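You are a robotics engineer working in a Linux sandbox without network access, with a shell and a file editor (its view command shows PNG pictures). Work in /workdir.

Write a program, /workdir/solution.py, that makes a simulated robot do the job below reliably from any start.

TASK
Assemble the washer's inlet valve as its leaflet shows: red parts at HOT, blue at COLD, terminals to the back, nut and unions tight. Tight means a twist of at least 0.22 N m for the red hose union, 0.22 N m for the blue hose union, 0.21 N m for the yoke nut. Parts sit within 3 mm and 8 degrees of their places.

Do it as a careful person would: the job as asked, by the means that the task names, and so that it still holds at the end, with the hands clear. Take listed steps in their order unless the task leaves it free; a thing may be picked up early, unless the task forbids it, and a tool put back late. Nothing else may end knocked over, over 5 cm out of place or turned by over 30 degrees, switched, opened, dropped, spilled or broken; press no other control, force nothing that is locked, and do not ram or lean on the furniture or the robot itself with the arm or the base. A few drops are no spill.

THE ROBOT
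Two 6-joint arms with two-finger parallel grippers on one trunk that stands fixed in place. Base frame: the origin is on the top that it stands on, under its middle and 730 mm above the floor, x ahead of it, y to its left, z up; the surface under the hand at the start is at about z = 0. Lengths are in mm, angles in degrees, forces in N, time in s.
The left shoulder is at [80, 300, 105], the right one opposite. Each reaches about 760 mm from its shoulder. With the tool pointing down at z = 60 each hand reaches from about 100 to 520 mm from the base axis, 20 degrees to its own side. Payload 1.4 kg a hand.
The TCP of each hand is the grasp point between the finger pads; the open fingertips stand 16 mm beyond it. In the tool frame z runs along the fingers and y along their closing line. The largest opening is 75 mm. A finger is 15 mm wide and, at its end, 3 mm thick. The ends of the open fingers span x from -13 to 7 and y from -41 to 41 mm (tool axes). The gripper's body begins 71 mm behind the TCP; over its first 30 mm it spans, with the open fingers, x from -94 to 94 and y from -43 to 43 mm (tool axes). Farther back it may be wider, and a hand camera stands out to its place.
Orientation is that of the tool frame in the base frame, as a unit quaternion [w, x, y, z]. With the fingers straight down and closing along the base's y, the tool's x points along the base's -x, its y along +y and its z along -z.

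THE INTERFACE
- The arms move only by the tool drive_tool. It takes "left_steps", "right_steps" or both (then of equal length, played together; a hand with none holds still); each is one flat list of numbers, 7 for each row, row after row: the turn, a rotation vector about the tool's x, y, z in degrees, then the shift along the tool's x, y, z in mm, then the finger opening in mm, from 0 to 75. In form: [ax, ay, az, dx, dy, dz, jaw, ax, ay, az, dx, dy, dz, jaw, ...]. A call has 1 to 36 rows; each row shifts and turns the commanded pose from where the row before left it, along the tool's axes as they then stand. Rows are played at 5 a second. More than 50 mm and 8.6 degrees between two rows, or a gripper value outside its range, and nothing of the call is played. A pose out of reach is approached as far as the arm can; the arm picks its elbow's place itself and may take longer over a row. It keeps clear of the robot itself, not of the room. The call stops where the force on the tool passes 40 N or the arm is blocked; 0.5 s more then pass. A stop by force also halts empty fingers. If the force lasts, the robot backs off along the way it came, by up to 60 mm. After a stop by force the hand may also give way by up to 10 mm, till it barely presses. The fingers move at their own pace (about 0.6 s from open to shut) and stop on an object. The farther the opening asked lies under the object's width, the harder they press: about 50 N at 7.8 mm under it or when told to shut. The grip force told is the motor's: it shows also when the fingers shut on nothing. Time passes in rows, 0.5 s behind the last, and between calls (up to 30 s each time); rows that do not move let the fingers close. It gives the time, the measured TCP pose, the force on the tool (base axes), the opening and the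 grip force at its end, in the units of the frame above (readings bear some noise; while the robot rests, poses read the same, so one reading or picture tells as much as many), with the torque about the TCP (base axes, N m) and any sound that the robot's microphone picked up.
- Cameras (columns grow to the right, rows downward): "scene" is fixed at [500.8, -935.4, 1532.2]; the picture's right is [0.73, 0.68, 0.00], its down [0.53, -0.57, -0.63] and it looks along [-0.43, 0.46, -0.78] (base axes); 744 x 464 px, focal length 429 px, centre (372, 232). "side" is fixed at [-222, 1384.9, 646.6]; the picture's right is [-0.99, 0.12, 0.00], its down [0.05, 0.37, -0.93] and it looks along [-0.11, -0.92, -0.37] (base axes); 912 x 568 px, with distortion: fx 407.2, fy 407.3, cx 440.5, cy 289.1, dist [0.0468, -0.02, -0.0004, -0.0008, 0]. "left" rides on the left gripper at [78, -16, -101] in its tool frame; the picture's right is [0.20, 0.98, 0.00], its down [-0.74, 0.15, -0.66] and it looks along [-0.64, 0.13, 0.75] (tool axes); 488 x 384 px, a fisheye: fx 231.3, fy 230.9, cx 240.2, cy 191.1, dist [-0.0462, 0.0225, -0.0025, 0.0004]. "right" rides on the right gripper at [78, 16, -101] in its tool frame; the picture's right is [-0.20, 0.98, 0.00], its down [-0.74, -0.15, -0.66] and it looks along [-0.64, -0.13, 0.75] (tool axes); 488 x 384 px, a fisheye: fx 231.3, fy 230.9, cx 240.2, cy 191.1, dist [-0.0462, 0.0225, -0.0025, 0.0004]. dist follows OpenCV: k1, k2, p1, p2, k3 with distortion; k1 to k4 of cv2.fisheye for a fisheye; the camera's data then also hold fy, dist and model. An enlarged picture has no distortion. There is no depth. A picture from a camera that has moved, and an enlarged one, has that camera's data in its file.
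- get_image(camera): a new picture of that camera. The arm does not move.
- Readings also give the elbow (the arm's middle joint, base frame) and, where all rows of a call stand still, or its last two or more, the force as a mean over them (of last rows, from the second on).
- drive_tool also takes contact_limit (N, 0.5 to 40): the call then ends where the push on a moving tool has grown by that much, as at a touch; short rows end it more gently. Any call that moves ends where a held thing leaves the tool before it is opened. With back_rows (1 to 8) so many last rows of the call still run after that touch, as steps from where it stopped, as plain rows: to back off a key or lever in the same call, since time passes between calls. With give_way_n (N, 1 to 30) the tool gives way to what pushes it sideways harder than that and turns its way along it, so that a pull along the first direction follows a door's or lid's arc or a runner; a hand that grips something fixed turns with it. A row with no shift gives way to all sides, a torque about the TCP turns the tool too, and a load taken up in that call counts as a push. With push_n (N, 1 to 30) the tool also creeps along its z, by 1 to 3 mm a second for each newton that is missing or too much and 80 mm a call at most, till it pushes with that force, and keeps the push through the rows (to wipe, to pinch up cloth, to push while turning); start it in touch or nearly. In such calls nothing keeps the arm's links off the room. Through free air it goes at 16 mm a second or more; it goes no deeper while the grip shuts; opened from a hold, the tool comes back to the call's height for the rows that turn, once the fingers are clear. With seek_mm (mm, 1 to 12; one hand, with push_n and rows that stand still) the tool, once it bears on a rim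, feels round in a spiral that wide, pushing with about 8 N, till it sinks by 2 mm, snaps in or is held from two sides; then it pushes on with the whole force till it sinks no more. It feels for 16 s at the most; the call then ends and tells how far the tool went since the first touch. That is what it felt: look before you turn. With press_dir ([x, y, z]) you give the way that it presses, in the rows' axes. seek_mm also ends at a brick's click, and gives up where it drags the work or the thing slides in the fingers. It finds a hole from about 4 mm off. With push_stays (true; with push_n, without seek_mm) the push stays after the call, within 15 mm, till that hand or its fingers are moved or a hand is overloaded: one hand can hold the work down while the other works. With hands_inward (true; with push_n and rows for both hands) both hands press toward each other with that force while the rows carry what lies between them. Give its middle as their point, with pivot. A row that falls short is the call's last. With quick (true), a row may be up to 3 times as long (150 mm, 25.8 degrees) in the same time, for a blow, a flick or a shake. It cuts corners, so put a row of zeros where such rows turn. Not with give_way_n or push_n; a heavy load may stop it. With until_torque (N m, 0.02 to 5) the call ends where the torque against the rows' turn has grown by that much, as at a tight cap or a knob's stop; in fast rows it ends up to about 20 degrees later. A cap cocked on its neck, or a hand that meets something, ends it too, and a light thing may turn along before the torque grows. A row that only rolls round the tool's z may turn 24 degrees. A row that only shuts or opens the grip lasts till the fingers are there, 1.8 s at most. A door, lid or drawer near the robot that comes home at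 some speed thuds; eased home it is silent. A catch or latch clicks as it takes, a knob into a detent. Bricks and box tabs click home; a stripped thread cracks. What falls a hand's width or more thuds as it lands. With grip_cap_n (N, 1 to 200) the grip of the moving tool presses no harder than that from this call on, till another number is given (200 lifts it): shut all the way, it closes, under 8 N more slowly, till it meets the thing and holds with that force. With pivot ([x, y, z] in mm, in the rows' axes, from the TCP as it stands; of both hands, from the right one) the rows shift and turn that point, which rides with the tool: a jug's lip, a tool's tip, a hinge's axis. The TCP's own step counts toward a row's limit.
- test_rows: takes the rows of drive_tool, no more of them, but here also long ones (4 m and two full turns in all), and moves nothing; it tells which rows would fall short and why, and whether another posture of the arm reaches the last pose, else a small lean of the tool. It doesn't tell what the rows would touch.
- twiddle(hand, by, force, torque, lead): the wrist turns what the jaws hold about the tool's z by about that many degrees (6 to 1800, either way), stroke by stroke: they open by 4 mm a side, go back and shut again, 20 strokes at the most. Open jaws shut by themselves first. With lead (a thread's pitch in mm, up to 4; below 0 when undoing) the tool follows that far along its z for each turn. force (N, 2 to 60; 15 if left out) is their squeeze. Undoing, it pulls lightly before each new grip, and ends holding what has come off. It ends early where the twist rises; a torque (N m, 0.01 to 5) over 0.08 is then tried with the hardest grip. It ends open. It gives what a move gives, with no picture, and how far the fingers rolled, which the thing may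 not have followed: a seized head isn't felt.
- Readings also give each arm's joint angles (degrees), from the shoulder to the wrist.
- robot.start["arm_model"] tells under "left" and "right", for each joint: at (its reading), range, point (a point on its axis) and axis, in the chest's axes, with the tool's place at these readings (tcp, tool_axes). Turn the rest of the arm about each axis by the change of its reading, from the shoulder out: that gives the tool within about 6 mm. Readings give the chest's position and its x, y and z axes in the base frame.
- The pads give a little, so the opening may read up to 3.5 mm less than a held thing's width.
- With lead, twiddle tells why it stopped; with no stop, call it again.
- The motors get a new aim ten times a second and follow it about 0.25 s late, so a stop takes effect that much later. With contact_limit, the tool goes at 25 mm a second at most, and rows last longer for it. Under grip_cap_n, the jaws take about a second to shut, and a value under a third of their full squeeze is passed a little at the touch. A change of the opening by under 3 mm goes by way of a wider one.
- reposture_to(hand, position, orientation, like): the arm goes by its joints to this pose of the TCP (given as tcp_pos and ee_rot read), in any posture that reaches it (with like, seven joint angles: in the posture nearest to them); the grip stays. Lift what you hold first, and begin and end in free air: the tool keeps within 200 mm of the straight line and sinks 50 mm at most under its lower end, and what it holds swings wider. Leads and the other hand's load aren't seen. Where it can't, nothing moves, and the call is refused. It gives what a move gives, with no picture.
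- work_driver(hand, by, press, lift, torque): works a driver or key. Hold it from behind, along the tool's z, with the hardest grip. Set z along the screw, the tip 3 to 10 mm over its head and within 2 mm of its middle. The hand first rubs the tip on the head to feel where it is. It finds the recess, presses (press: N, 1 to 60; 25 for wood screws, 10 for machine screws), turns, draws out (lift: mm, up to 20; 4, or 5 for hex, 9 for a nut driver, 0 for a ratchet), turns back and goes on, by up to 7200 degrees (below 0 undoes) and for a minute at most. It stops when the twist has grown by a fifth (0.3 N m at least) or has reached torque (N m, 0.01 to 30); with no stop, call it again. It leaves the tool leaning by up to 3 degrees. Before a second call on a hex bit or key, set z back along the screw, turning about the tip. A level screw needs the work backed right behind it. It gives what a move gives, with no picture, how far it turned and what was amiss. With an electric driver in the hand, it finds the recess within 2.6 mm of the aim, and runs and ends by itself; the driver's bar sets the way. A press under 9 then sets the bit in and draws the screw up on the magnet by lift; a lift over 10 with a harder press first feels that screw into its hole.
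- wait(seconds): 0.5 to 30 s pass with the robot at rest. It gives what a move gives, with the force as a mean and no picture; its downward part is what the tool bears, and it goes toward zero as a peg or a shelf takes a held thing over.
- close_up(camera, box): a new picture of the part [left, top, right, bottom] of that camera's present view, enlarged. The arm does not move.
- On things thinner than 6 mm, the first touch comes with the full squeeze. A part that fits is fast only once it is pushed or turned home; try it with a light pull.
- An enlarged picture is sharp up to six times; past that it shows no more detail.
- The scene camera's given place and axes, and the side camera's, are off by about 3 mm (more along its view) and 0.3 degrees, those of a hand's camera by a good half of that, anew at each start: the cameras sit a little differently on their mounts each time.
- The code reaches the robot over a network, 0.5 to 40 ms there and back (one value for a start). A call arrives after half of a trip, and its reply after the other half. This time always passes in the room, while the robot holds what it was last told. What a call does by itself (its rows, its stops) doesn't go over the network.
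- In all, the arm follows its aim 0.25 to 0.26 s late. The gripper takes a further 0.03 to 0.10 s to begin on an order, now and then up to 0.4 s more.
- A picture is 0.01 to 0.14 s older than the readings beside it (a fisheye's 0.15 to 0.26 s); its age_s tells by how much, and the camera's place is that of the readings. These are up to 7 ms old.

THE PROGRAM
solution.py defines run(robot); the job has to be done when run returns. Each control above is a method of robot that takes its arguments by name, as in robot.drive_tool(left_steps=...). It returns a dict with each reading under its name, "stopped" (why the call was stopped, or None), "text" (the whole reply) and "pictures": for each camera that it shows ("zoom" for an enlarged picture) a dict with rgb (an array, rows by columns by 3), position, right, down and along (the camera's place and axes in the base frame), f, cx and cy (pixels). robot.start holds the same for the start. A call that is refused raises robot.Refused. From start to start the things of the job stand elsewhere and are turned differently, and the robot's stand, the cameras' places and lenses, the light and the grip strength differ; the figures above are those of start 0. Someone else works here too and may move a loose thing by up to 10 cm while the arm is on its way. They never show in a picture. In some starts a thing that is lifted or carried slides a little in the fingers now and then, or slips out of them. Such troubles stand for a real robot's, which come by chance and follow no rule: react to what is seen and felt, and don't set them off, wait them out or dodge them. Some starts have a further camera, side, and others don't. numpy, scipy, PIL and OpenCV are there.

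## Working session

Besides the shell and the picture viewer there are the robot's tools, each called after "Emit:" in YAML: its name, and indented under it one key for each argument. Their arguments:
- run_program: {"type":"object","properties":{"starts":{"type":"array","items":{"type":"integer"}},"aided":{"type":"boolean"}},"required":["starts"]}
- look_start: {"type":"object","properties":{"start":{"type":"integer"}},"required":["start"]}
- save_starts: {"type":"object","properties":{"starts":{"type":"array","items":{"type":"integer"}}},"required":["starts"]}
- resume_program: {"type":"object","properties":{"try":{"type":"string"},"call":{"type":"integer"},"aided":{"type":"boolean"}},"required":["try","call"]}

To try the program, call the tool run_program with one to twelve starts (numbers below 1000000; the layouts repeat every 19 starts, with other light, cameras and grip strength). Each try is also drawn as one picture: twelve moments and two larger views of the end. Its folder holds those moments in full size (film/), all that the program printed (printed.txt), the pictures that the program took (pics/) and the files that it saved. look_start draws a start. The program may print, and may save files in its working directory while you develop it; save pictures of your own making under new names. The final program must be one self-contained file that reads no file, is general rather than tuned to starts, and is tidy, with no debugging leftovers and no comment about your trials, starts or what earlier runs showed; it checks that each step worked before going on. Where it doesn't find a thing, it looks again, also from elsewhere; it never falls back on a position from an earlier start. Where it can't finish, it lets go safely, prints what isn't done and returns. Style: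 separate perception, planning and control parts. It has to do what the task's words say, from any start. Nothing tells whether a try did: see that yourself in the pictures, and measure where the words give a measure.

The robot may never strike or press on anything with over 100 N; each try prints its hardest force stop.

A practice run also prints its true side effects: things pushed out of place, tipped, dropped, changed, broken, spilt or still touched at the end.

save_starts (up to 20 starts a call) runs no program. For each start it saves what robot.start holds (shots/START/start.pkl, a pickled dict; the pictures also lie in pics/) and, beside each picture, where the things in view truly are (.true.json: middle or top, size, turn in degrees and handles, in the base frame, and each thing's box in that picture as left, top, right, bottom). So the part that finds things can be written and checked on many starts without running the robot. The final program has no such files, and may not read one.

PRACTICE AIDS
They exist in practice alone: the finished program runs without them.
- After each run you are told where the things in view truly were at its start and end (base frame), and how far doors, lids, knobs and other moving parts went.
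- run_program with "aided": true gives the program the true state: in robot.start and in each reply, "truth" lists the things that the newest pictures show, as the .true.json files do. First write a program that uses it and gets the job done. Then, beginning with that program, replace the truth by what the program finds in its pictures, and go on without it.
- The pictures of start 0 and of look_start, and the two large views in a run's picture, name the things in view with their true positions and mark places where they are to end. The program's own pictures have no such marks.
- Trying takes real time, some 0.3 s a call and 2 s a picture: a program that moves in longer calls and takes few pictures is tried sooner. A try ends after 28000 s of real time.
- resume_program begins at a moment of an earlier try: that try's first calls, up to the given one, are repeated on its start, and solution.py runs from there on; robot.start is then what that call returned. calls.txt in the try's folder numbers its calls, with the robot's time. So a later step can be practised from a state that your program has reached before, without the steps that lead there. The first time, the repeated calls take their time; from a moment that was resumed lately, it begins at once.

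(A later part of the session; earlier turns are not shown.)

```bash
cd /workdir && cat src/h_planning.py src/i_transfers.py
```

```text
# =============================================================================
# Planning: free space
# =============================================================================

TALLEST_LOOSE = 62.0


@lru_cache(maxsize=None)
def hand_clouds(side, opening):
    """Points on the fingers, and on the rest of the hand with its camera."""
    tips = fingers(opening)
    near, far = tips.cloud(2.5), tips.cloud(6)
    return (np.vstack([tips.vertices, near[near[:, 2] > 2], far]),
            np.vstack([PALM.vertices, PALM.cloud(12), CAMERAS[side].vertices, CAMERAS[side].cloud(10)]))


def hand_clearance(relief, side, tools, opening, headroom=np.inf):
    tips, body = hand_clouds(side, round(opening))
    return np.minimum(relief.clearance(tools, tips, headroom), 1.5 * relief.clearance(tools, body) - 4)


def between(a, b):
    """Joint readings from one posture to another, in small steps."""
    return np.linspace(a, b, int(np.abs(b - a).max() / 1.5) + 2)


def plan_route(arm, goal, opening, relief):
    """Joint readings over the start and over a goal, between which the hand clears everything; or None.

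    The hand rises as it is, and takes on the new opening as it crosses over.
    """
    ends = np.array([arm.q, goal])
    tools, load = arm.tool_at(ends), arm.load_cloud()
    tips = np.vstack([fingers(arm.jaw).vertices, fingers(opening).vertices, load])

    def leg(a, b, openings):
        path = arm.tool_at(between(a, b))
        room = np.min([relief.clearance(path, load), *(hand_clearance(relief, arm.side, path, width) for width in openings)], 0)
        return path, room, norm(np.diff(path[:, :3, 3], axis=0)) @ (1 + np.maximum(18 - room[1:], 0) ** 2 / 10)

    def route(heights):
        lifts = np.maximum(heights - apply(tools, tips)[..., 2].min(1), 0)
        above = np.where(lifts[:, None] > 1, within_limits(arm.readings_for(raised(tools, lifts))), ends)
        _, rising, rise = leg(ends[0], above[0], [arm.jaw])
        path, crossing, cross = leg(*above, {arm.jaw, opening})
        _, sinking, sink = leg(above[1], ends[1], [opening])
        under_way = path[norm(path[:, None, :2, 3] - tools[:, :2, 3]).min(1) > 20]
        clear = crossing.min() >= 5 and sinking.min() >= 0 and rising[np.argmax(rising >= 0):].min() >= 0
        return [(rise + cross + sink, above)] if clear and np.all(apply(under_way, tips)[..., 2] > TALLEST_LOOSE) else []

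    levels = [0, *(TALLEST_LOOSE + np.array([8, 25, 45, 70, 100, 140]))]
    for choices in (zip(levels, levels), permutations(levels, 2)):
        routes = [found for heights in choices for found in route(np.array(heights))]
        if routes:
            return min(routes, key=lambda found: found[0])[1]
    return None


def lookouts(arm, point, distances, rolls, leans, cants=(0,)):
    """Tool poses whose camera has a point in the free part of its picture."""
    distance, roll, lean, cant = grid(distances, rolls, leans, cants)
    R = hand_axes(heading(point - arm_base(arm.side)) + roll, lean, cant)
    sight = arm.mount[:3, 3] + np.outer(distance, unit([-0.33, 0.1 * arm.side, 0.94]))
    return pose(point - rotate(R, sight), R)


def usable(arm, tools, relief, margin=12):
    """Which tool poses are within reach and clear of everything."""
    good = (freedom(arm.side, arm.readings_for(tools)) > 3) & (tools[:, 2, 3] > TALLEST_LOOSE + 35)
    if good.any():
        good[good] = hand_clearance(relief, arm.side, tools[good], WIDE_OPEN) >= margin
    return good


def watch_post(arm, valve, relief):
    """A tool pose from which an arm sees the seats from its own side and leaves the valve to the other."""
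    distance, bearing, rise, yaw, lean, cant = grid([300, 340, 380, 420], [50, 60], [30, 38], range(-10, 60, 10),
                                                    [0, 15, 30], [-20, 0, 20])
    eyes = apply(valve, distance[:, None] * np.c_[-cos(bearing) * cos(rise), arm.side * sin(bearing) * cos(rise), sin(rise)])
    R = hand_axes(heading(valve[:3, 0]) - arm.side * yaw, lean, cant)
    tools = pose(eyes - rotate(R, arm.mount[:3, 3]), R)
    seats = apply(valve, np.column_stack(grid([-55, 55], [-70, 0, 70], [0, 70])))
    hand = apply(inverse(valve) @ tools, np.vstack([PALM.vertices, fingers(NARROW).vertices]))
    apart = (arm.side * hand[..., 1]).min(1)
    good = usable(arm, tools, relief, 18) & arm.sees(tools, seats, NARROW).all(1) & (apart > 175)
    cost = distance - 0.5 * np.minimum(apart, 220) + 0.3 * np.abs(cant) - bearing + rise
    return tools[np.argmin(np.where(good, cost, np.inf))] if good.any() else None


def hover(arm, tool, relief):
    """A tool pose over another one with the open fingers clear of everything, as far as the arm reaches."""
    lowest = apply(tool, fingers(WIDE_OPEN).vertices)[:, 2].min()
    distances = max(TALLEST_LOOSE + 8 - lowest, 35) + np.array([[0], [20], [45]])
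    tools = arm.tool_at(within_limits(arm.readings_for(backed_off(tool, distances))))
    room = np.minimum(hand_clearance(relief, arm.side, tools, WIDE_OPEN), relief.clearance(tools, FINGERTIP[None]) + 5)
    return tools[np.argmax(np.minimum(room, 8))]


def varied(arm, tools, count):
    """So many of the tool poses, as unlike each other in posture as can be, in the order of a short tour."""
    q = arm.readings_for(tools)
    chosen = [np.argmin(norm(q - arm.q))]
    while len(chosen) < min(count, len(q)):
        chosen.append(np.argmax(norm(q[:, None] - q[chosen]).min(1)))
    tour = [chosen.pop(0)]
    while chosen:
        tour.append(chosen.pop(np.argmin(norm(q[chosen] - q[tour[-1]]))))
    return tools[tour]


def search_points(bench, margin):
    """Points on and round the board at which parts may lie within reach."""
    x, y = grid(np.arange(-205 - margin, 126 + margin, 20.0), np.arange(-380 - margin, 381 + margin, 20.0))
    points = apply(bench.board, np.c_[x, y, np.zeros(len(x))])
    points[:, 2] = bench.ground.height(points) + 10.0
    reach = np.min([norm(points - arm_base(side)) for side in SIDES.values()], 0)
    return points[(points[:, 0] > 90) & (points[:, 2] < VALVE_TOP + 12) & (reach > 75) & (reach < 610)]


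def in_plain_view(eyes, points):
    """Which points are near enough to each eye, and seen steeply enough."""
    rays = eyes[..., None, :] - points
    return (norm(rays) < 430) & (angle_between(rays, UP) < 42)


def plan_look(arm, points, worth, relief, blockers):
    """The tool pose from which the camera sees the greatest worth of points, and that worth."""
    bearing, out, height, lean, roll = grid(range(-60, 46, 15), [120, 200, 280, 360, 440], [130, 190, 250],
                                            [-10, 10, 30], [-80, -40, 0, 40, 80])
    bearing, out, roll = (bearing + RANDOM.uniform(-7, 7)) * arm.side, out + RANDOM.uniform(-30, 30), roll + RANDOM.uniform(-20, 20)
    tools = pose(arm_base(arm.side) + np.c_[out * cos(bearing), out * sin(bearing), height],
                 turn('z', bearing) @ turn('y', -lean) @ turn('z', roll) @ DOWN)
    tools = tools[(np.abs(tools[:, 1, 3]) < 520) & (tools[:, 0, 3] > 130)]
    tools = tools[usable(arm, tools, relief, 18)]
    eyes, q = (tools @ arm.mount)[:, :3, 3], arm.readings_for(tools)
    seen = in_plain_view(eyes, points)
    ease = np.exp(-np.abs(q - arm.q).max(1) / 400)
    rough = np.argsort(-(seen @ worth) * ease)[:150]
    seen = seen[rough] & arm.sees(tools[rough], points, NARROW)
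    best, most = None, 0.0
    for k in np.argsort(-(seen @ worth) * ease[rough])[:12]:
        i = rough[k]
        view = View.whole(arm.first_picture, tools[i] @ arm.mount, blockers + [(links(arm.side, q[i]), np.eye(4))])
        gain = worth[seen[k]] @ view.shows(points[seen[k]]) * ease[i]
        if gain > most:
            best, most = tools[i], gain
    return best, most


# =============================================================================
# Planning: which arm takes a part how, and where to
# =============================================================================

JAW_PLAY, STROKE_PLAY = 7.0, 18.0
SPINS = np.arange(0, 360, 15)

# grip: the tool's pose in the part's frame; goal: the part's seat if final, else a pose on the board;
# stroke: how far a threaded part can be turned from there in one go.
Transfer = namedtuple('Transfer', 'arm hold grip goal final stroke', defaults=(0,))


def backed_off(tools, distance):
    """Tool poses drawn up along the planes of their finger pads."""
    closing = tools[..., :3, 1]
    return shifted(tools, distance * unit(UP - closing * closing[..., 2:]))


def efforts(arm, holds, tools, relief, lift, play=JAW_PLAY, reserve=2.0):
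    """How awkward it is to hold a part at these tool poses, one row for each grip, and to rise from there."""
    lean = 180 - tilt(tools)
    good = (lean < 48) & (np.abs(tools[..., 2, 1]) < sin(30))
    room, clearance = np.full(good.shape, reserve), np.zeros(good.shape)
    good[good] = joint_room(arm.readings_for(tools[good])) > 2
    room[good] = np.min([freedom(arm.side, arm.readings_for(backed_off(tools[good], up))) for up in (0, lift)], 0)
    for hold in set(holds):
        chosen = (room > reserve) & np.array([other == hold for other in holds])[:, None]
        if chosen.any():
            clearance[chosen] = hand_clearance(relief, arm.side, tools[chosen], hold.width + play, headroom=-0.5)
    with np.errstate(divide='ignore'):
        return 20 / np.maximum(room - reserve, 0) + 6 / np.maximum(clearance - 0.5, 0) + (lean / 20) ** 2


def seating(arm, step, seat, relief):
    """For each grip: the least effort at the seat, the part's spin there, and the stroke for a thread."""
    kind, lift = step.kind, step.entry - step.drop + 10
    spins = SPINS if step.twist else SPINS[SPINS % kind.period == 0]
    tools = raised(seat, step.drop) @ spin(spins) @ kind.grips[:, None]
    costs = efforts(arm, kind.holds, tools, relief, lift, STROKE_PLAY if step.twist else JAW_PLAY)
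    if not step.twist:
        return costs.min(1), spins[costs.argmin(1)], np.zeros(len(costs))
    strokes = np.array([60, 120, 180])
    costs = np.hstack([np.max([np.roll(costs, k, 1) for k in range(stroke // 15 + 1)], 0) + 720 / stroke for stroke in strokes])
    best = costs.argmin(1)
    return costs.min(1) - 6, spins[best % len(spins)], strokes[best // len(spins)]


def free_spots(bench, relief, count):
    """Poses on bare board that both arms reach, with the most room around them."""
    x, y = grid(np.arange(-190, 0, 6.0), np.arange(-260, 261, 6.0))
    points = apply(bench.board, np.c_[x, y, np.full(len(x), BOARD_TOP - VALVE_TOP)])
    bare = np.uint8(relief.levels[0] == BOARD_TOP)
    room = cv2.distanceTransform(bare, cv2.DIST_L2, 3)[relief.cells(points)]
    reach = np.max([norm(points - arm_base(side)) for side in SIDES.values()], 0)
    merit, spots = np.minimum(room, 45) - 0.1 * np.maximum(reach - 400, 0), []
    for _ in range(count):
        spots.append(points[np.argmax(merit)])
        merit[norm(points - spots[-1]) < 50] = -np.inf
    return pose(np.array(spots))


def set_downs(kind, grips):
    """For each grip, the most upright pose in which the hand can put a part on a level, and its tilt."""
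    lean = arctan(grips[:, 2, 0], -grips[:, 2, 2])
    tipped = np.sign(lean) * np.maximum(np.abs(lean) - 35, 0)
    return grounded(kind, pose(R=rotation(grips[:, :3, 1] * -tipped[:, None]))), np.abs(tipped)


def pinches(part):
    """Grips from any side on a part as it lies, good enough to carry it, and their holds."""
    hold, axes = part.kind.holds[-1], hand_axes(*grid(SPINS, range(-45, 46, 15)))
    tips = pose(apply(part.pose, [0, 0, (hold.low + hold.high) / 2]), axes) @ pose([0, 0, 3.5])
    grips, holds = [], []
    for tool in inverse(part.pose) @ tips @ pose(-FINGERTIP):
        x, y, _ = apply(inverse(tool), part.kind.cloud).T
        y = y[(-22 < x) & (x < 9)]
        grips.append(tool @ pose([0, (y.min() + y.max()) / 2, 0]))
        holds.append(hold._replace(width=2 * np.ceil(np.ptp(y) / 2), exact=False))
    for hold, grip in zip(part.kind.holds, part.kind.grips):
        grips += list(spin(SPINS[SPINS % part.kind.period == 0]) @ grip)
        holds += [hold._replace(exact=False)] * (len(grips) - len(holds))
    return np.array(grips), holds


class TransferPlanner:
    """Finds the easiest way to a part's seat, or else to a spot on the board from which there is one.

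    The favourite arm is preferred, and after each mishap other grips are.
    """

    def __init__(self, arms, bench, part, step, mishaps, favourite):
        self.arms, self.bench, self.part, self.kind, self.seat = arms, bench, part, part.kind, bench.seat(step)
        self.relief, self.mishaps, self.favourite = Relief(bench.shapes(without=part)), mishaps, favourite
        self.alike = spin(SPINS[SPINS % self.kind.period == 0])
        self.picks = {arm: self.pick_efforts(arm, part.pose) for arm in arms}
        self.seatings = {arm: seating(arm, step, self.seat, self.relief) for arm in arms}
        self.set_down, tipped = set_downs(self.kind, self.kind.grips)
        self.toppling = 4 + (tipped / self.kind.tipping) ** 2 * 30 + 20 * (tipped > 0.8 * self.kind.tipping)
        self.toppling[tipped > max(tilt(part.pose) - 30, 0)] = np.inf

    def best(self):
        """The transfer to begin with, or None."""
        options = []
        for ways, good_enough in ((self.seating, 10), (self.standing_up, 50), (self.moving_over, np.inf)):
            options += ways()
            if min(cost for cost, _ in options) < good_enough:
                return min(options, key=lambda option: option[0] - 5 * (option[1].arm is self.favourite))[1]
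        return None

    def pick_efforts(self, arm, place):
        return efforts(arm, self.kind.holds, place @ self.alike @ self.kind.grips[:, None], self.relief, 40)

    def whims(self, arm, count):
        return 2 * self.mishaps * np.random.default_rng([self.mishaps, self.arms.index(arm)]).random(count)

    def option(self, arm, costs, goals, final):
        """The cost and the transfer of the best grip, given each grip's cost after the pick and its goal."""
        costs = costs + self.picks[arm].min(1) + self.whims(arm, len(costs))
        i = np.argmin(costs)
        spun = self.alike[self.picks[arm][i].argmin()]
        return costs[i], Transfer(arm, self.kind.holds[i], spun @ self.kind.grips[i], goals[i] @ inverse(spun), final,
                                  self.seatings[arm][2][i])

    def seating(self):
        return [self.option(arm, costs, self.seat @ spin(spins), True) for arm, (costs, spins, _) in self.seatings.items()]

    def standing_up(self):
        kind = self.kind
        for spot in free_spots(self.bench, self.relief, 2):
            stands = spot @ spin(SPINS)
            onward = np.min([efforts(arm, kind.holds, stands @ kind.grips[:, None], self.relief, 40) + costs[:, None]
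                             for arm, (costs, _, _) in self.seatings.items()], (0, 1))
            onward = np.tile(onward.reshape(len(self.alike), -1).min(0), len(self.alike))
            for arm in self.arms:
                costs = efforts(arm, kind.holds, stands @ (self.set_down @ kind.grips)[:, None], self.relief, 20) + onward
                yield self.option(arm, costs.min(1) + self.toppling, stands[costs.argmin(1)] @ self.set_down, False)

    def moving_over(self):
        """Laying the part down as it lies now, at a spot and in a heading where it is easier to take."""
        part, (grips, holds) = self.part, pinches(self.part)
        places = free_spots(self.bench, self.relief, 1) @ spin(SPINS[::2]) @ grounded(part.kind, pose(R=part.pose[:3, :3]))
        onward = np.array([min((self.pick_efforts(arm, place).min(1) + np.minimum(self.toppling + 12, costs)).min()
                               for arm, (costs, _, _) in self.seatings.items()) for place in places])
        skew = np.minimum(((90 - angle_between(grips[:, :3, 1], UP)) / 12) ** 2, 15)
        for arm in self.arms:
            picks = efforts(arm, holds, part.pose @ grips[:, None], self.relief, 30, reserve=-1.0)[:, 0]
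            picks += skew + self.whims(arm, len(skew))
            for i in np.argsort(picks)[:25]:
                costs = picks[i] + efforts(arm, [holds[i]], places[None] @ grips[i], self.relief, 20)[0] + onward + 10
                yield costs.min(), Transfer(arm, holds[i], grips[i], places[costs.argmin()], False)


def plan_set_down(arm, bench, relief):
    """A tool pose that puts the part in the hand on bare board, or None."""
    grip = inverse(arm.load_pose)
    tools = (free_spots(bench, relief, 3)[:, None] @ spin(SPINS) @ set_downs(arm.load.kind, grip[None])[0] @ grip).reshape(-1, 4, 4)
    tools = raised(tools, np.maximum(BOARD_TOP + 0.5 - apply(tools, fingers(arm.opening).vertices)[..., 2].min(1), 0))
    good = freedom(arm.side, arm.readings_for(np.array([tools, raised(tools, 20)]))).min(0) > 2
    good &= hand_clearance(relief, arm.side, tools, arm.opening + JAW_PLAY, headroom=-2) >= 2
    return tools[np.argmin(np.where(good, norm(arm.readings_for(tools) - arm.q), np.inf))] if good.any() else None


def roomy_opening(arm, tool, width, relief):
    """The widest of some openings round a part that leaves the fingers clear of its neighbours."""
    for play in (28, 20, 13):
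        if hand_clearance(relief, arm.side, tool[None], width + play + 6, headroom=-0.5)[0] > 0:
            return width + play
    return width + JAW_PLAY
```

```bash
cd /workdir && cat src/j_arm.py src/k_scout.py
```

```text
# =============================================================================
# Control: one arm with its gripper and camera
# =============================================================================

class Trouble(Exception):
    """Something did not come off."""


class Arm:
    """Its tool poses are true ones: read poses set right by the calibration and by a local correction."""

    def __init__(self, robot, name, calibration):
        self.robot, self.name, self.side, self.calibration = robot, name, SIDES[name], calibration
        self.reading, self.jaw, self.correction = robot.start, WIDE_OPEN, np.eye(4)
        self.load, self.load_pose, self.load_width = None, None, 0.0
        self.first_picture = robot.start['pictures'][name]
        self.lens = Lens.of(self.first_picture)
        self.mount = camera_mount(self.first_picture, self.read_pose, self.opening)

    def read(self, what):
        return np.asarray(self.reading[f'{self.name}_{what}'], float)

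    @property
    def read_pose(self):
        return pose(self.read('tcp_pos'), Rotation.from_quat(np.roll(self.read('ee_rot'), -1)).as_matrix())

    @property
    def q(self):
        return joints(self.side, self.read_pose)

    @property
    def tool(self):
        return self.tool_at(self.q)

    @property
    def opening(self):
        return float(self.read('gripper_width'))

    def twist_about(self, axis):
        """The torque on the tool about an upright axis, in N m."""
        lever = (self.tool - axis)[:3, 3] / 1000
        return (self.read('ft_torque') + np.cross(lever, self.read('contact_force')))[2]

    def tool_at(self, q):
        return self.correction @ self.calibration.tool(self.side, q)

    def readings_for(self, tool):
        return self.calibration.readings(self.side, inverse(self.correction) @ tool)

    def load_cloud(self):
        """Points on the part in the hand, in the tool frame."""
        return np.zeros((0, 3)) if self.load is None else apply(self.load_pose, self.load.kind.cloud)

    def hand(self):
        return [(fingers(self.opening, margin=0.5), self.tool), (PALM, self.tool)]

    def body(self):
        return self.hand() + [(CAMERAS[self.side], self.tool), (links(self.side, self.q), np.eye(4))]

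    def sees(self, tools, points, opening):
        """For each tool pose, which points are well inside the picture and clear of the fingers."""
        view = View.whole(self.first_picture, self.mount, [(fingers(opening, margin=2), np.eye(4)), (PALM, np.eye(4))])
        view.valid = cv2.erode(view.valid, np.ones((25, 25)), borderValue=0)
        return view.shows(apply(inverse(tools), points).reshape(-1, 3)).reshape(len(tools), -1)

    def close_up(self, point, width):
        """An enlarged view that spans about this many mm around a point. A box too near the rim isn't enlarged."""
        camera = self.tool @ self.mount
        local = apply(inverse(camera), point)
        half = np.clip(self.lens.f[0] * np.arctan(width / 2 / norm(local)), 41, 150)
        aside = self.lens.project(local) - self.lens.centre
        middle = self.lens.centre + unit(aside) * min(norm(aside), 265 - 1.2 * half)
        middle = np.clip(middle, half, np.array(self.first_picture['rgb'].shape[1::-1]) - half)
        for _ in range(6):
            reply = self.robot.close_up(camera=self.name, box=[int(v) for v in (*(middle - half), *(middle + half))])
            if reply['pictures']['zoom']['f'] > 0.65 * self.lens.f[0]:
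                break
            middle, half = middle + 0.1 * (self.lens.centre - middle), 0.95 * half
        return View.enlarged(reply['pictures']['zoom'], camera, self.hand(), self.lens.rays(middle), 1.22 * half / self.lens.f[0])

    def play(self, path, **options):
        """Plays one row for each set of joint readings in the path. Only a move that feels its way may be stopped."""
        poses = forward(self.side, np.vstack([self.q, path]))
        steps = inverse(poses[:-1]) @ poses[1:]
        rows = np.c_[rotation_vector(steps[:, :3, :3]), steps[:, :3, 3], np.full(len(steps), self.jaw)].round(4)
        for first in range(0, len(rows), 36):
            steps = {f'{self.name}_steps': rows[first:first + 36].ravel().tolist()}
            self.reading = self.robot.drive_tool(**steps, **options)
            if self.load:
                self.load.pose = self.tool @ self.load_pose
                if self.opening < self.load_width - 6:
                    self.load = None
                    raise Trouble('it slipped out of the fingers')
            if self.reading['stopped']:
                if options.keys() & {'contact_limit', 'until_torque', 'push_n'}:
                    return
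                raise Trouble(self.reading['stopped'])

    def rows_along(self, way, stride, sweep=8.0):
        """Joint readings along way(shares), no more than stride mm and sweep degrees apart."""
        poses = forward(self.side, way(np.linspace(0, 1, 33)))
        steps = difference(poses[1:], poses[:-1])
        count = int(32 * max(norm(steps[:, :3]).max() / stride, norm(steps[:, 3:]).max() / sweep)) + 1
        return way(np.linspace(0, 1, count + 1)[1:])

    def travel(self, stops):
        path, here = [], self.q
        for stop in stops:
            if norm(stop - here) > 0.1:
                path += [*self.rows_along(lambda shares: here + np.outer(shares, stop - here), 30), stop]
                here = stop
        self.play(path or [here])

    def follow(self, tools_at, stride, sweep=8.0, rest=1, **options):
        """Moves the tool along the poses tools_at(shares), and rests for some rows."""
        path = self.rows_along(lambda shares: self.readings_for(tools_at(shares)), stride, sweep)
        if joint_room(path).min() < min(joint_room(self.q), 0) - 0.5:
            raise Trouble('a move is out of reach')
        self.play([*path] + [path[-1]] * rest, **options)

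    def line(self, goal, stride=20, **options):
        """Moves the tool straight to a pose."""
        start = self.tool
        step = difference(goal, start)
        self.follow(lambda shares: nudged(start, np.outer(shares, step)), stride, **options)

    def swivel(self, axis, degrees, lift=0.0, **options):
        """Turns the tool about an upright axis; the lift comes early on."""
        start = inverse(axis) @ self.tool
        self.follow(lambda shares: raised(axis @ spin(degrees * shares) @ start, lift * np.minimum(5 * shares, 1)), 20, **options)

    def settle(self, goal, within, tries=4, **options):
        """Repeats a short move until the readings show the tool close to a pose."""
        for _ in range(tries):
            off = difference(goal, self.tool)
            if norm(off[:3] * [1, 1, 0.6]) < within and norm(off[3:]) < 1.2:
                return
            self.line(goal, **options)

    def pushing(self, force):
        """The options that make a move press straight down."""
        lower = inverse(self.read_pose) @ forward(self.side, self.readings_for(raised(self.tool, -10)))
        return {'push_n': force, 'press_dir': unit(lower[:3, 3]).tolist()}

    def press(self, force, **options):
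        self.play([self.q] * 5, **self.pushing(force), **options)

    def wriggle(self, step, twist, force):
        """Makes a small step for nudged() while pressing down, and twists the load to and fro so that it slides."""
        shares, axis = np.linspace(0, 1, 17)[1:], pose(self.load.pose[:3, 3])
        twists = axis @ spin(twist * sin(720 * shares)) @ inverse(axis)
        path = self.readings_for(twists @ nudged(self.tool, np.outer(np.minimum(1.3 * shares, 1), step)))
        self.play([*path, path[-1]], **self.pushing(force))

    def rise(self, height):
        """Draws the tool up between its finger pads' planes, as far as the arm reaches."""
        start = self.tool
        path = self.rows_along(lambda shares: within_limits(self.readings_for(backed_off(start, height * shares[:, None]))), 15)
        path = np.vstack([self.q, path])
        top = np.argmax(self.tool_at(path)[:, 2, 3])
        self.play([*path[1:top + 1], path[top]])

    def squeeze(self, force):
        self.jaw = 0.0
        self.play([self.q] * 2, grip_cap_n=force)

    def take(self, part, load_pose):
        self.load, self.load_pose, self.load_width = part, load_pose, self.opening

    def let_go(self, opening):
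        self.jaw, self.load = min(opening, WIDE_OPEN), None
        self.play([self.q], grip_cap_n=200)


class Station:
    """The two arms at the bench, and their moves through free space."""

    PARKED = np.array([25.0, -20, 105, 70, 0, 0])

    def __init__(self, robot):
        self.calibration, self.bench, self.watcher = Calibration(), None, None
        self.arms = [Arm(robot, name, self.calibration) for name in SIDES]

    def other(self, arm):
        return self.arms[arm is self.arms[0]]

    def relief(self, arm):
        """All that an arm and its load have to keep clear of."""
        shapes = self.bench.shapes(without=arm.load) if self.bench else [(STAND, np.eye(4))]
        return Relief(shapes + self.other(arm).body())

    def go(self, arm, tool, opening=None):
        """Takes a hand to a pose, and to another opening if one is given."""
        if self.watcher is arm:
            self.watcher = None
        goal, opening = arm.readings_for(tool), arm.jaw if opening is None else opening
        above = plan_route(arm, goal, opening, self.relief(arm)) if freedom(arm.side, goal) > -1 else None
        if above is None:
            raise Trouble('there is no clear way')
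        stops = [*above, goal]
        if opening != arm.jaw:
            arm.travel([stops.pop(0)])
            arm.jaw = opening
        arm.travel(stops)

    def park(self, arm):
        q = self.PARKED * [arm.side, 1, 1, 1, 1, 1]
        if norm(arm.q - q) > 8:
            self.go(arm, arm.tool_at(q))

    def post(self, arm):
        """Takes an arm to where it watches the other's work at the valve."""
        if self.watcher is not arm:
            arm.correction = np.eye(4)
            tool = watch_post(arm, self.bench.valve, Relief(self.bench.fixtures()))
            if tool is None:
                raise Trouble('there is no place to watch the valve from')
            if norm(difference(tool, arm.tool)) > 10:
                self.go(arm, tool, NARROW)


# =============================================================================
# Control: looking for things and at them
# =============================================================================

SURE, TRUSTED = 0.35, 0.45


class Scout:
    """Takes the cameras to where they are needed, and keeps the bench up to date with what they see.

    letdowns: parts as they were taken to be at a mishap; each makes a like find in its place less trusted.
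    """

    def __init__(self, station):
        self.station, self.letdowns, self.valve_astray = station, [], False

    @property
    def bench(self):
        return self.station.bench

    def get_bearings(self):
        """Finds the valve with each arm, and learns that arm's errors from views in many postures."""
        station, calibration = self.station, self.station.calibration
        for arm in station.arms:
            fit = self.seek_valve(arm)
            calibration.learn(arm.side, arm.q, fit)
            station.bench = Bench(calibration.valve)
            tools = lookouts(arm, calibration.valve[:3, 3], [200, 240, 290], [-70, -35, 0, 35, 70], [0, 12, 25], [-20, 0, 20])
            for tool in varied(arm, tools[usable(arm, tools, station.relief(arm), 18) & (tools[:, 2, 3] > 135)], 7):
                station.go(arm, tool)
                view = arm.close_up(calibration.valve[:3, 3], 230)
                fit = best_fit(VALVE, calibration.valve, [view], doubt(8, 2.5), 0.7, (8, 4, 2, 1, 0.6))
                if fit.score > 0.5:
                    calibration.learn(arm.side, arm.q, fit)
            station.bench = Bench(calibration.valve)
            station.park(arm)

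    def seek_valve(self, arm):
        middle = self.bench.valve[:3, 3] if self.bench else np.array([380.0, 0.0, VALVE_TOP])
        for x, y in ((0, 0), (0, 80), (0, -80), (-60, 40), (-60, -40), (0, 170), (0, -170), (-120, 100), (-120, -100)):
            point = middle + [x, y, 0]
            tools = lookouts(arm, point, [330, 290], [0], [12, 24])
            for tool in tools[usable(arm, tools, self.station.relief(arm))][:1]:
                self.station.go(arm, tool, WIDE_OPEN)
                fit = find_valve(arm.close_up(point, 360), self.bench.assembly() if self.bench else VALVE)
                if fit:
                    return fit
        raise Trouble('the valve is not to be found')

    def seek_leaflet(self):
        """Looks at the leaflet from both sides. Till it is found, the hands give it a wide berth."""
        station, bench, guess = self.station, self.bench, self.bench.leaflet[1]
        for aside in (210, 130, 290):
            views = []
            for arm in station.arms:
                tools = lookouts(arm, apply(guess, [35, aside * arm.side, 70]), [380, 420], [0], [30, 40])
                for tool in tools[usable(arm, tools, station.relief(arm), 18)][:1]:
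                    station.go(arm, tool, NARROW)
                    views.append(arm.close_up(apply(guess, LEAFLET.middle), 600).behind([(BOARD, bench.board)]))
                    station.park(arm)
            if fit := find_leaflet(views, guess):
                bench.place_leaflet(fit.pose, margin=7)
                return

    def find_valve_again(self):
        arm = max(self.station.arms, key=lambda arm: arm.side * self.bench.valve[1, 3])
        self.station.park(self.station.other(arm))
        arm.correction = np.eye(4)
        self.bench.move_valve(self.seek_valve(arm).pose)
        self.valve_astray = False

    def search(self, kinds, near=None):
        """Looks for missing parts of some kinds: first round a place, then on the board and ever farther off it."""
        points = search_points(self.bench, 180)
        areas = [] if near is None else [points[norm((points - near)[:, :2]) < radius] for radius in (50, 140)]
        for area in [*areas, search_points(self.bench, 80)]:
            self.survey(area, lambda: not set(kinds) & set(self.bench.missing(TRUSTED)))
        self.survey(points, lambda: not set(kinds) & set(self.bench.missing()))

    def survey(self, points, enough):
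        """Looks at all the points that can be seen, or till there is enough."""
        station, worth = self.station, np.ones(len(points))
        for arm in sorted(station.arms, key=lambda arm: -arm.side * points[:, 1].sum()):
            other = station.other(arm)
            own = norm(points - arm_base(arm.side)) < norm(points - arm_base(other.side)) + 30
            if worth @ own < 1 or enough():
                continue
            station.park(other)
            arm.correction = np.eye(4)
            for _ in range(10):
                tool, gain = plan_look(arm, points[own], worth[own], station.relief(arm), self.high_things(arm))
                if gain < 1.2 or enough():
                    break
                station.go(arm, tool, NARROW)
                self.look_round(arm, points, worth, own)

    def high_things(self, arm):
        return self.station.other(arm).body() + [(STAND, np.eye(4)), (self.bench.assembly(), self.bench.valve)]

    def look_round(self, arm, points, worth, own):
        """Examines enlarged views of the points that are in sight, and takes the worth off them."""
        blockers = self.high_things(arm) + [(links(arm.side, arm.q), np.eye(4))]
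        camera = arm.tool @ arm.mount
        sighted = in_plain_view(camera[:3, 3], points) & arm.sees(arm.tool[None], points, arm.jaw)[0]
        wanted = sighted & own & View.whole(arm.first_picture, camera, blockers).shows(points) & (worth > 0)
        tried = []
        while wanted.sum() > 1:
            near = norm(points[wanted, None] - points[wanted]) < 110
            middle = points[wanted][near[near.sum(1).argmax()]].mean(0)
            view = arm.close_up(middle, 260)
            self.examine(arm, view, middle, points, self.bench.missing(TRUSTED), tried)
            view = view.behind(blockers)
            seen = sighted & np.all([view.shows(points + [*shift, 0]) for shift in 12 * np.r_[np.eye(2), -np.eye(2)]], 0)
            worth[wanted & (norm(points - middle) < 110)] *= 0.3
            worth[seen] = 0
            wanted &= ~seen & (norm(points - middle) >= 110)

    def examine(self, arm, view, middle, area, sought, tried):
        """Takes a closer look at each unknown thing that a view shows in an area, and enters the parts among them."""
        bench, arms = self.bench, self.station.other(arm).body() + [(links(arm.side, arm.q), np.eye(4))]
        for point in unexplained(view.behind(arms), middle, bench):
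            far = view.eye + (point - view.eye) * view.eye[2] / (view.eye[2] - point[2])
            on_valve = not view.behind([(VALVE, bench.valve)]).shows(far[None])[0]
            lost = [part.kind for part in self.letdowns if part.kind in bench.missing()]
            kinds = [kind for kind in sought if not on_valve or kind in lost]
            known = [(thing.kind.shape, thing.pose) for thing in bench.things]
            if (not kinds or norm((area - point)[:, :2]).min() > 25 or any(norm(point - other) < 14 for other in tried)
                    or not view.behind(known).shows(far + 6 * np.r_[np.eye(3), -np.eye(3)]).all()
                    or not arm.sees(arm.tool[None], point[None], arm.jaw).all()):
                continue
            tried.append(point)
            found = recognise(arm.close_up(point, 100).behind(arms), point, kinds, bench, known)
            if found:
                found.trust *= 0.8 ** sum(part.kind is found.kind and part.overlaps(found) for part in self.letdowns)
                bench.enter(found)

    def confirm(self, arm, part):
        """Finds a part anew from over its place, and any unknown thing beside it."""
        bench, middle = self.bench, part.middle
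        view = arm.close_up(middle, 100 + part.kind.shape.radius)
        others = [(thing.kind.shape, thing.pose) for thing in bench.things if thing is not part] + [(VALVE, bench.valve)]
        found = recognise(view, middle, [part.kind], bench, others, part, leeway=40)
        if found is None:
            raise Trouble('it is not where it was')
        part.pose, part.trust = part.kind.respun(found.pose, part.pose), max(part.trust, found.trust)
        self.examine(arm, view, middle, middle + 40 * np.r_[np.eye(3), -np.eye(3)], KINDS, [])

    def find_again(self, part, step):
        """Finds a part after a mishap: over its seat if it was near that, else wherever it has got to."""
        bench, station, place = self.bench, self.station, part.middle
        if norm((place - bench.seat(step)[:3, 3])[:2]) < 25:
            arm = min(station.arms, key=lambda arm: norm(arm.tool[:3, 3] - place))
            self.look_at_seat(arm, step)
            last = part.pose
            for guess in (bench.seat(step) @ spin(heading((inverse(bench.valve) @ last)[:3, 0])), last):
                part.pose = guess
                if self.measure_at_valve(arm, part, doubt((2, 2, 4), 6), 0.45):
                    return
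        bench.forget([thing for thing in bench.things if thing is part or not thing.step and norm(thing.middle - place) < 50])
        self.letdowns.append(part)
        self.search([part.kind], place)

    def look_at_seat(self, arm, step):
        station, point = self.station, self.bench.seat(step)[:3, 3]
        station.post(station.other(arm))
        tools = lookouts(arm, point, [220, 250], [-70, -35, 0, 35, 70], [0, 12, 25])
        tools = tools[usable(arm, tools, station.relief(arm)) & arm.sees(tools, point[None], WIDE_OPEN)[:, 0]]
        if len(tools):
            station.go(arm, varied(arm, tools, 1)[0], WIDE_OPEN)

    def measure(self, arm, part, covariance):
        """Sets a part's pose right by a close view. Tells whether it was there."""
        view = arm.close_up(part.middle, part.kind.shape.radius * 2.4 + 25).behind(self.bench.shapes(without=part))
        return self.adopt(part, best_fit(part.kind.shape, part.pose, [view], covariance, 0.8), SURE)

    @staticmethod
    def adopt(part, fit, least):
        if fit.score < least:
            return False
        part.pose = fit.pose
        return True

    def anchored_view(self, arm, part, width):
        """A close view of a part at the valve, after setting the arm right by what it sees of the valve."""
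        station, bench = self.station, self.bench
        view = arm.close_up(part.middle, max(width, part.kind.shape.radius * 2.4)).behind(station.other(arm).body())
        around = view.behind([(part.kind.shape, part.pose)])
        fit = Fit(bench.assembly(part), bench.valve, [around], doubt(1.5, 0.3), (3, 1.5, 0.8, 0.5))
        if fit.score < 0.5:
            wider = best_fit(bench.assembly(part), bench.valve, [around], doubt((6, 6, 1.5), (0.3, 0.3, 3)), 1, (3, 1.5, 0.8, 0.5))
            fit = wider if wider.score > max(fit.score + 0.05, SURE) else fit
        if fit.score < 0.28:
            self.valve_astray = True
            raise Trouble('the valve is not where it was')
        off = difference(fit.pose, bench.valve)
        if station.watcher is arm and (norm(off[:2]) > 1.5 or abs(off[5]) > 0.8):
            bench.move_valve(fit.pose)
        correction = bench.valve @ inverse(fit.pose)
        arm.correction, view.camera = correction @ arm.correction, correction @ view.camera
        return view

    def views_at_valve(self, worker, part):
        """A close view of a part at the valve from each hand."""
        station, watcher = self.station, self.station.other(worker)
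        station.post(watcher)
        views = [self.anchored_view(watcher, part, 150), self.anchored_view(worker, part, 110)][::-1]
        station.watcher = watcher
        load = [] if worker.load in (None, part) else [(worker.load.kind.shape, worker.tool @ worker.load_pose)]
        for view in views:
            view.blockers = worker.body() + watcher.body() + load
        return views

    def measure_at_valve(self, worker, part, covariance, least=SURE):
        """Sets a part's pose right by a view from each hand. Tells whether it was there."""
        views = [view.behind([(self.bench.assembly(part), self.bench.valve)]) for view in self.views_at_valve(worker, part)]
        if worker.load is part:
            part.pose = worker.tool @ worker.load_pose
        found = self.adopt(part, best_fit(part.kind.shape, part.pose, views, covariance, 0.7), least)
        if worker.load is part:
            worker.load_pose = inverse(worker.tool) @ part.pose
        return found
```

```bash
cd /workdir && cat src/l_hands.py src/m_job.py
```

```text
# =============================================================================
# Control: picking, fitting and screwing
# =============================================================================

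TIGHTNESS = 2.0


class Hands:
    """The moves that touch parts. Each raises Trouble unless it is seen or felt to have worked."""

    def __init__(self, station, scout):
        self.station, self.scout = station, scout

    @property
    def bench(self):
        return self.station.bench

    def pick(self, part, transfer, lift):
        """Takes up a part that the hand hovers over."""
        arm, hold, grip = transfer[:3]
        if norm(difference(backed_off(part.pose @ grip, 7), arm.tool)[3:]) > 10:
            self.station.go(arm, hover(arm, part.pose @ grip, self.station.relief(arm)))
            self.scout.confirm(arm, part)
        arm.let_go(roomy_opening(arm, part.pose @ grip, hold.width, Relief(self.bench.shapes(without=part))))
        arm.line(backed_off(part.pose @ grip, 30))
        for _ in range(3):
            arm.line(backed_off(part.pose @ grip, 7), stride=12, rest=3)
            expected = part.middle
            if not self.scout.measure(arm, part, doubt((2.5, 2.5, 1.5), (0.5, 0.5, 3) if tilt(part.pose) < 3 else 2.5)):
                raise Trouble('it is not where it was')
            if norm(part.middle - expected) < 3:
                break
        arm.line(part.pose @ grip, contact_limit=12)
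        if norm(difference(part.pose @ grip, arm.tool)[:3]) > 10:
            raise Trouble('something is in the way of the fingers')
        arm.settle(part.pose @ grip, 0.8, contact_limit=12)
        arm.squeeze(hold.squeeze)
        if not (hold.width - 5 if hold.exact else 6) < arm.opening < hold.width + 3.5:
            raise Trouble('the grip failed')
        slid = difference(inverse(arm.tool) @ part.pose, inverse(grip)) * [1, 0, 1, 0, 1, 0]
        arm.take(part, nudged(inverse(grip), slid))
        arm.rise(lift)
        if hold.exact:
            self.check_load(arm)

    @staticmethod
    def play_in_hand(arm):
        """How a part may have shifted between the finger pads."""
        return doubt((1.5, 0.3, 1.5), (1, 5, 1), arm.tool)

    def check_load(self, arm):
        if not self.scout.measure(arm, arm.load, self.play_in_hand(arm)):
            raise Trouble('it is not in the hand as it should be')
        arm.load_pose = inverse(arm.tool) @ arm.load.pose

    def set_down(self, arm, tool):
        """Puts the part in the hand on the board, with the tool at about this pose."""
        self.station.go(arm, raised(tool, 8))
        arm.line(raised(tool, -6), stride=3, contact_limit=7)
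        arm.press(3)
        if tilt(arm.load.pose) < arm.load.kind.tipping:
            arm.load.pose = upright(arm.load.pose)
        arm.let_go(arm.opening + 12)
        arm.rise(40)

    def free(self, arm):
        """Empties a hand without harm, and takes it up."""
        if arm.load:
            arm.rise(np.clip(160 - arm.tool[2, 3], 0, 45))
            tool = plan_set_down(arm, self.bench, self.station.relief(arm))
            if tool is None:
                raise Trouble('there is no place to put it down')
            self.station.park(self.station.other(arm))
            self.set_down(arm, tool)
        elif arm.tool[2, 3] < 140:
            arm.let_go(max(arm.jaw, arm.opening + 10))
            arm.rise(40)

    def bring(self, step, transfer):
        self.station.go(transfer.arm, raised(transfer.goal @ inverse(transfer.arm.load_pose), step.entry + 10))

    def aim(self, arm, step, height):
        """The tool pose that has the part in the hand on its way in at some height, turned no more than it has to be."""
        place, period = self.bench.way_in(step, height), step.kind.period
        spun = heading((inverse(place) @ upright(arm.load.pose))[:3, 0])
        return place @ spin(spun if period < 90 else spun - wrap(spun, period)) @ inverse(arm.load_pose)

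    def gauge(self, arm, step):
        """Looks at the part in the hand, and tells its height over its seat."""
        if not self.scout.measure_at_valve(arm, arm.load, self.play_in_hand(arm) + doubt(1, 1)):
            raise Trouble('it is not in the hand as it should be')
        return self.bench.height_over_seat(arm.load, step)

    def lower(self, step, transfer, ledge):
        """Lines the part in the hand up over a ledge on its way in, and lowers it till it bears on something."""
        arm = transfer.arm
        for gap in (6, 4, 2.2, 0.8):
            goal = self.aim(arm, step, ledge + gap)
            arm.line(goal)
            if gap < 6 and norm(difference(arm.tool, goal)[:2]) < 0.4:
                break
        arm.line(self.aim(arm, step, step.drop or step.thread - 3), stride=4, contact_limit=min(15, 2 * transfer.hold.squeeze))
        if not step.drop:
            arm.press(6)

    def feel_in(self, arm, step):
        """Sweeps a part that is caught on a rim to and fro across its place, along a star, till it sinks home."""
        twist = min(9, 250 / step.kind.shape.radius)
        for bearing in heading(arm_base(arm.side) - arm.load.middle) + 144 * np.arange(9):
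            height = self.bench.height_over_seat(arm.load, step)
            sunk = height < step.home + 0.5
            target = shifted(self.aim(arm, step, height), (0 if sunk else 3) * np.array([cos(bearing), sin(bearing), 0]))
            arm.wriggle(difference(target, arm.tool) * [1, 1, 0, 1, 1, 1], twist, 2)
            if sunk:
                return

    def insert(self, step, transfer):
        """Brings the part in the hand down onto its seat, or onto its thread."""
        arm, ledge = transfer.arm, step.entry
        for _ in range(4):
            self.gauge(arm, step)
            self.lower(step, transfer, ledge)
            height = self.gauge(arm, step)
            if height >= step.home and not step.drop:
                self.feel_in(arm, step)
                height = self.gauge(arm, step)
            if height < step.home:
                return
            ledge = min(height, step.entry)
            arm.settle(self.aim(arm, step, ledge + 7), 1.5)
        raise Trouble('it does not go in')

    def withdraw(self, step, transfer):
        arm, top = transfer.arm, self.bench.seat(step)[2, 3] + step.kind.height
        arm.let_go(transfer.hold.width + JAW_PLAY + 3)
        arm.rise(max(top - apply(arm.tool, fingers(arm.jaw).vertices)[:, 2].min(), 0) + 15)

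    def screw(self, part, step, transfer):
        """Turns a part down its thread, stroke by stroke, until it is tight."""
        arm, stroke, bench = transfer.arm, transfer.stroke, self.bench
        start = spin(heading((inverse(bench.seat(step)) @ transfer.goal)[:3, 0]))
        height = bench.height_over_seat(part, step)
        for number in range(int((step.thread + 5) / step.pitch * 360 / stroke)):
            if arm.load is None:
                part.pose = raised(bench.seat(step) @ start, height)
                if number % 3 == 1 and self.scout.measure_at_valve(arm, part, doubt((0.5, 0.5, 1.5), (1, 1, 6))):
                    height = bench.height_over_seat(part, step)
                arm.settle(raised(bench.seat(step) @ start, height) @ transfer.grip, 1.0, contact_limit=12)
                arm.squeeze(transfer.hold.squeeze)
                arm.take(part, inverse(transfer.grip))
            if self.turn_down(arm, step, stroke, height < 1 + step.pitch * stroke / 360):
                return
            height -= step.pitch * stroke / 360
            arm.let_go(transfer.hold.width + STROKE_PLAY)
            back = difference(bench.seat(step) @ start @ transfer.grip, arm.tool)[5] % 360
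            arm.swivel(bench.seat(step), back if back < 270 else back - 360, lift=6, until_torque=0.3)
        raise Trouble('it does not get tight')

    def turn_down(self, arm, step, stroke, gently):
        """One clockwise stroke. Tells whether it made the part tight."""
        seat, start = self.bench.seat(step), arm.tool

        def left():
            return stroke - (20 - difference(arm.tool, start)[5]) % 360 + 20

        for _ in range(8):
            if left() > 4:
                arm.swivel(seat, -left(), sweep=4 if gently else 8, rest=0, until_torque=0.2, **arm.pushing(4))
            for _ in range(12 if left() > 4 else 0):
                arm.swivel(seat, -2.5, rest=2, **arm.pushing(8))
                if arm.twist_about(seat) > step.twist * TIGHTNESS:
                    return True
                if arm.twist_about(seat) < 0.13 or left() < 4:
                    break
        return False
# =============================================================================
# The job
# =============================================================================

class Job:
    """Works through the leaflet's steps in their order, and gets over mishaps."""

    MOST_MISHAPS = 7

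    def __init__(self, robot):
        self.station = Station(robot)
        self.scout = Scout(self.station)
        self.hands = Hands(self.station, self.scout)
        self.part, self.mishaps = None, Counter()

    @property
    def bench(self):
        return self.station.bench

    def do(self):
        self.scout.get_bearings()
        self.scout.seek_leaflet()
        self.scout.survey(search_points(self.bench, 80), lambda: not self.bench.missing(TRUSTED))
        muddled = False
        while step := self.bench.next_step():
            try:
                if muddled:
                    self.recover(step)
                muddled = False
                self.install(step)
            except Trouble as trouble:
                print(f'{step.name}: {trouble}')
                self.mishaps[step], muddled = self.mishaps[step] + 1, True
                if self.mishaps[step] > self.MOST_MISHAPS:
                    return

    def install(self, step):
        bench, hands = self.bench, self.hands
        part = self.part = self.choose(step)
        if step.thread or not bench.is_seated(part, step):
            if bench.is_seated(part, step, step.thread):
                transfer = self.return_to_thread(part, step)
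            else:
                transfer = self.fetch(part, step)
                hands.bring(step, transfer)
                self.check_base(step, transfer.arm)
                hands.insert(step, transfer)
            if step.thread:
                hands.screw(part, step, transfer)
            hands.withdraw(step, transfer)
            part.pose = bench.seat(step) @ spin(heading((inverse(bench.valve) @ part.pose)[:3, 0]))
            if not (self.scout.measure_at_valve(transfer.arm, part, doubt(1.5, 3)) and bench.is_seated(part, step)):
                raise Trouble('it does not sit in its place')
        part.step, part.trust, self.part = step, 1.0, None

    def check_base(self, step, arm):
        """Makes sure that the part which this step's part goes onto is still in its place."""
        base = step.onto and self.bench.fitted(step.onto)
        if base and not (self.scout.measure_at_valve(arm, base, doubt(1, 2)) and self.bench.is_seated(base, step.onto)):
            base.step, self.part = None, base
            raise Trouble(f'the {base.kind.name} under it is out of place')

    def choose(self, step):
        """The loose part to use for a step: one that is at the seat already, else the one most to the seat's side."""
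        if not self.bench.candidates(step.kind):
            self.scout.search([step.kind])
        if not self.bench.candidates(step.kind):
            raise Trouble('the part is not to be found')
        seat = self.bench.seat(step)[:3, 3]
        return min(self.bench.candidates(step.kind),
                   key=lambda part: (norm((part.middle - seat)[:2]) > 25, -part.middle[1] * step.seat[1, 3]))

    def plan(self, part, step, favourite=None):
        transfer = TransferPlanner(self.station.arms, self.bench, part, step, self.mishaps[step], favourite).best()
        if transfer is None:
            raise Trouble('there is no way to take it')
        return transfer

    def hover_over(self, part, transfer):
        """Gets the other arm out of the way, and takes the planned one over a part."""
        arm, other = transfer.arm, self.station.other(transfer.arm)
        if transfer.final and (part.middle - self.bench.valve[:3, 3])[1] * other.side < 60:
            self.station.post(other)
        else:
            self.station.park(other)
        arm.correction = np.eye(4)
        self.station.go(arm, hover(arm, part.pose @ transfer.grip, self.station.relief(arm)), WIDE_OPEN)

    def fetch(self, part, step):
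        """Gets a part into a hand in a grip that can seat it, by way of the board if need be."""
        for _ in range(6):
            first = self.plan(part, step)
            self.hover_over(part, first)
            seen = part.pose
            self.scout.confirm(first.arm, part)
            transfer = self.plan(part, step, first.arm)
            if (transfer.arm, transfer.final) != (first.arm, first.final) or np.abs(difference(part.pose, seen)).max() > 12:
                continue
            at_valve = norm((part.middle - self.bench.seat(step)[:3, 3])[:2]) < 25
            self.hands.pick(part, transfer, step.entry + 10 if at_valve else 25)
            if transfer.final:
                return transfer
            self.station.park(self.station.other(transfer.arm))
            self.hands.set_down(transfer.arm, transfer.goal @ inverse(transfer.arm.load_pose))
        raise Trouble('it cannot be brought into the right grip')

    def return_to_thread(self, part, step):
        part.pose = upright(part.pose)
        transfer = self.plan(part, step)
        part.pose = raised(transfer.goal, difference(part.pose, transfer.goal)[2])
        self.hover_over(part, transfer)
        self.scout.views_at_valve(transfer.arm, part)
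        transfer.arm.let_go(transfer.hold.width + STROKE_PLAY)
        transfer.arm.settle(backed_off(part.pose @ transfer.grip, 25), 2)
        return transfer

    def recover(self, step):
        """Frees the hands, and finds out where the part in work is now."""
        for arm in self.station.arms:
            if arm.load and self.bench.is_seated(arm.load, step, step.thread):
                arm.let_go(arm.opening + JAW_PLAY)
            self.hands.free(arm)
        if self.scout.valve_astray:
            self.scout.find_valve_again()
        if self.part in self.bench.things:
            self.scout.find_again(self.part, step)

    def finish(self):
        """Leaves the hands empty and clear, and tells what is not done."""
        for arm in self.station.arms:
            try:
                self.hands.free(arm)
                self.station.park(arm)
            except Trouble as trouble:
                print(f'{arm.name} arm: {trouble}')
        undone = [step.name for step in STEPS if not (self.bench and self.bench.fitted(step))]
        print('Not done: ' + ', '.join(undone) if undone else 'The valve is assembled.')


def run(robot):
    job = Job(robot)
    try:
        job.do()
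    except (Trouble, robot.Refused) as trouble:
        print(f'Stopped: {trouble}')
    job.finish()
```

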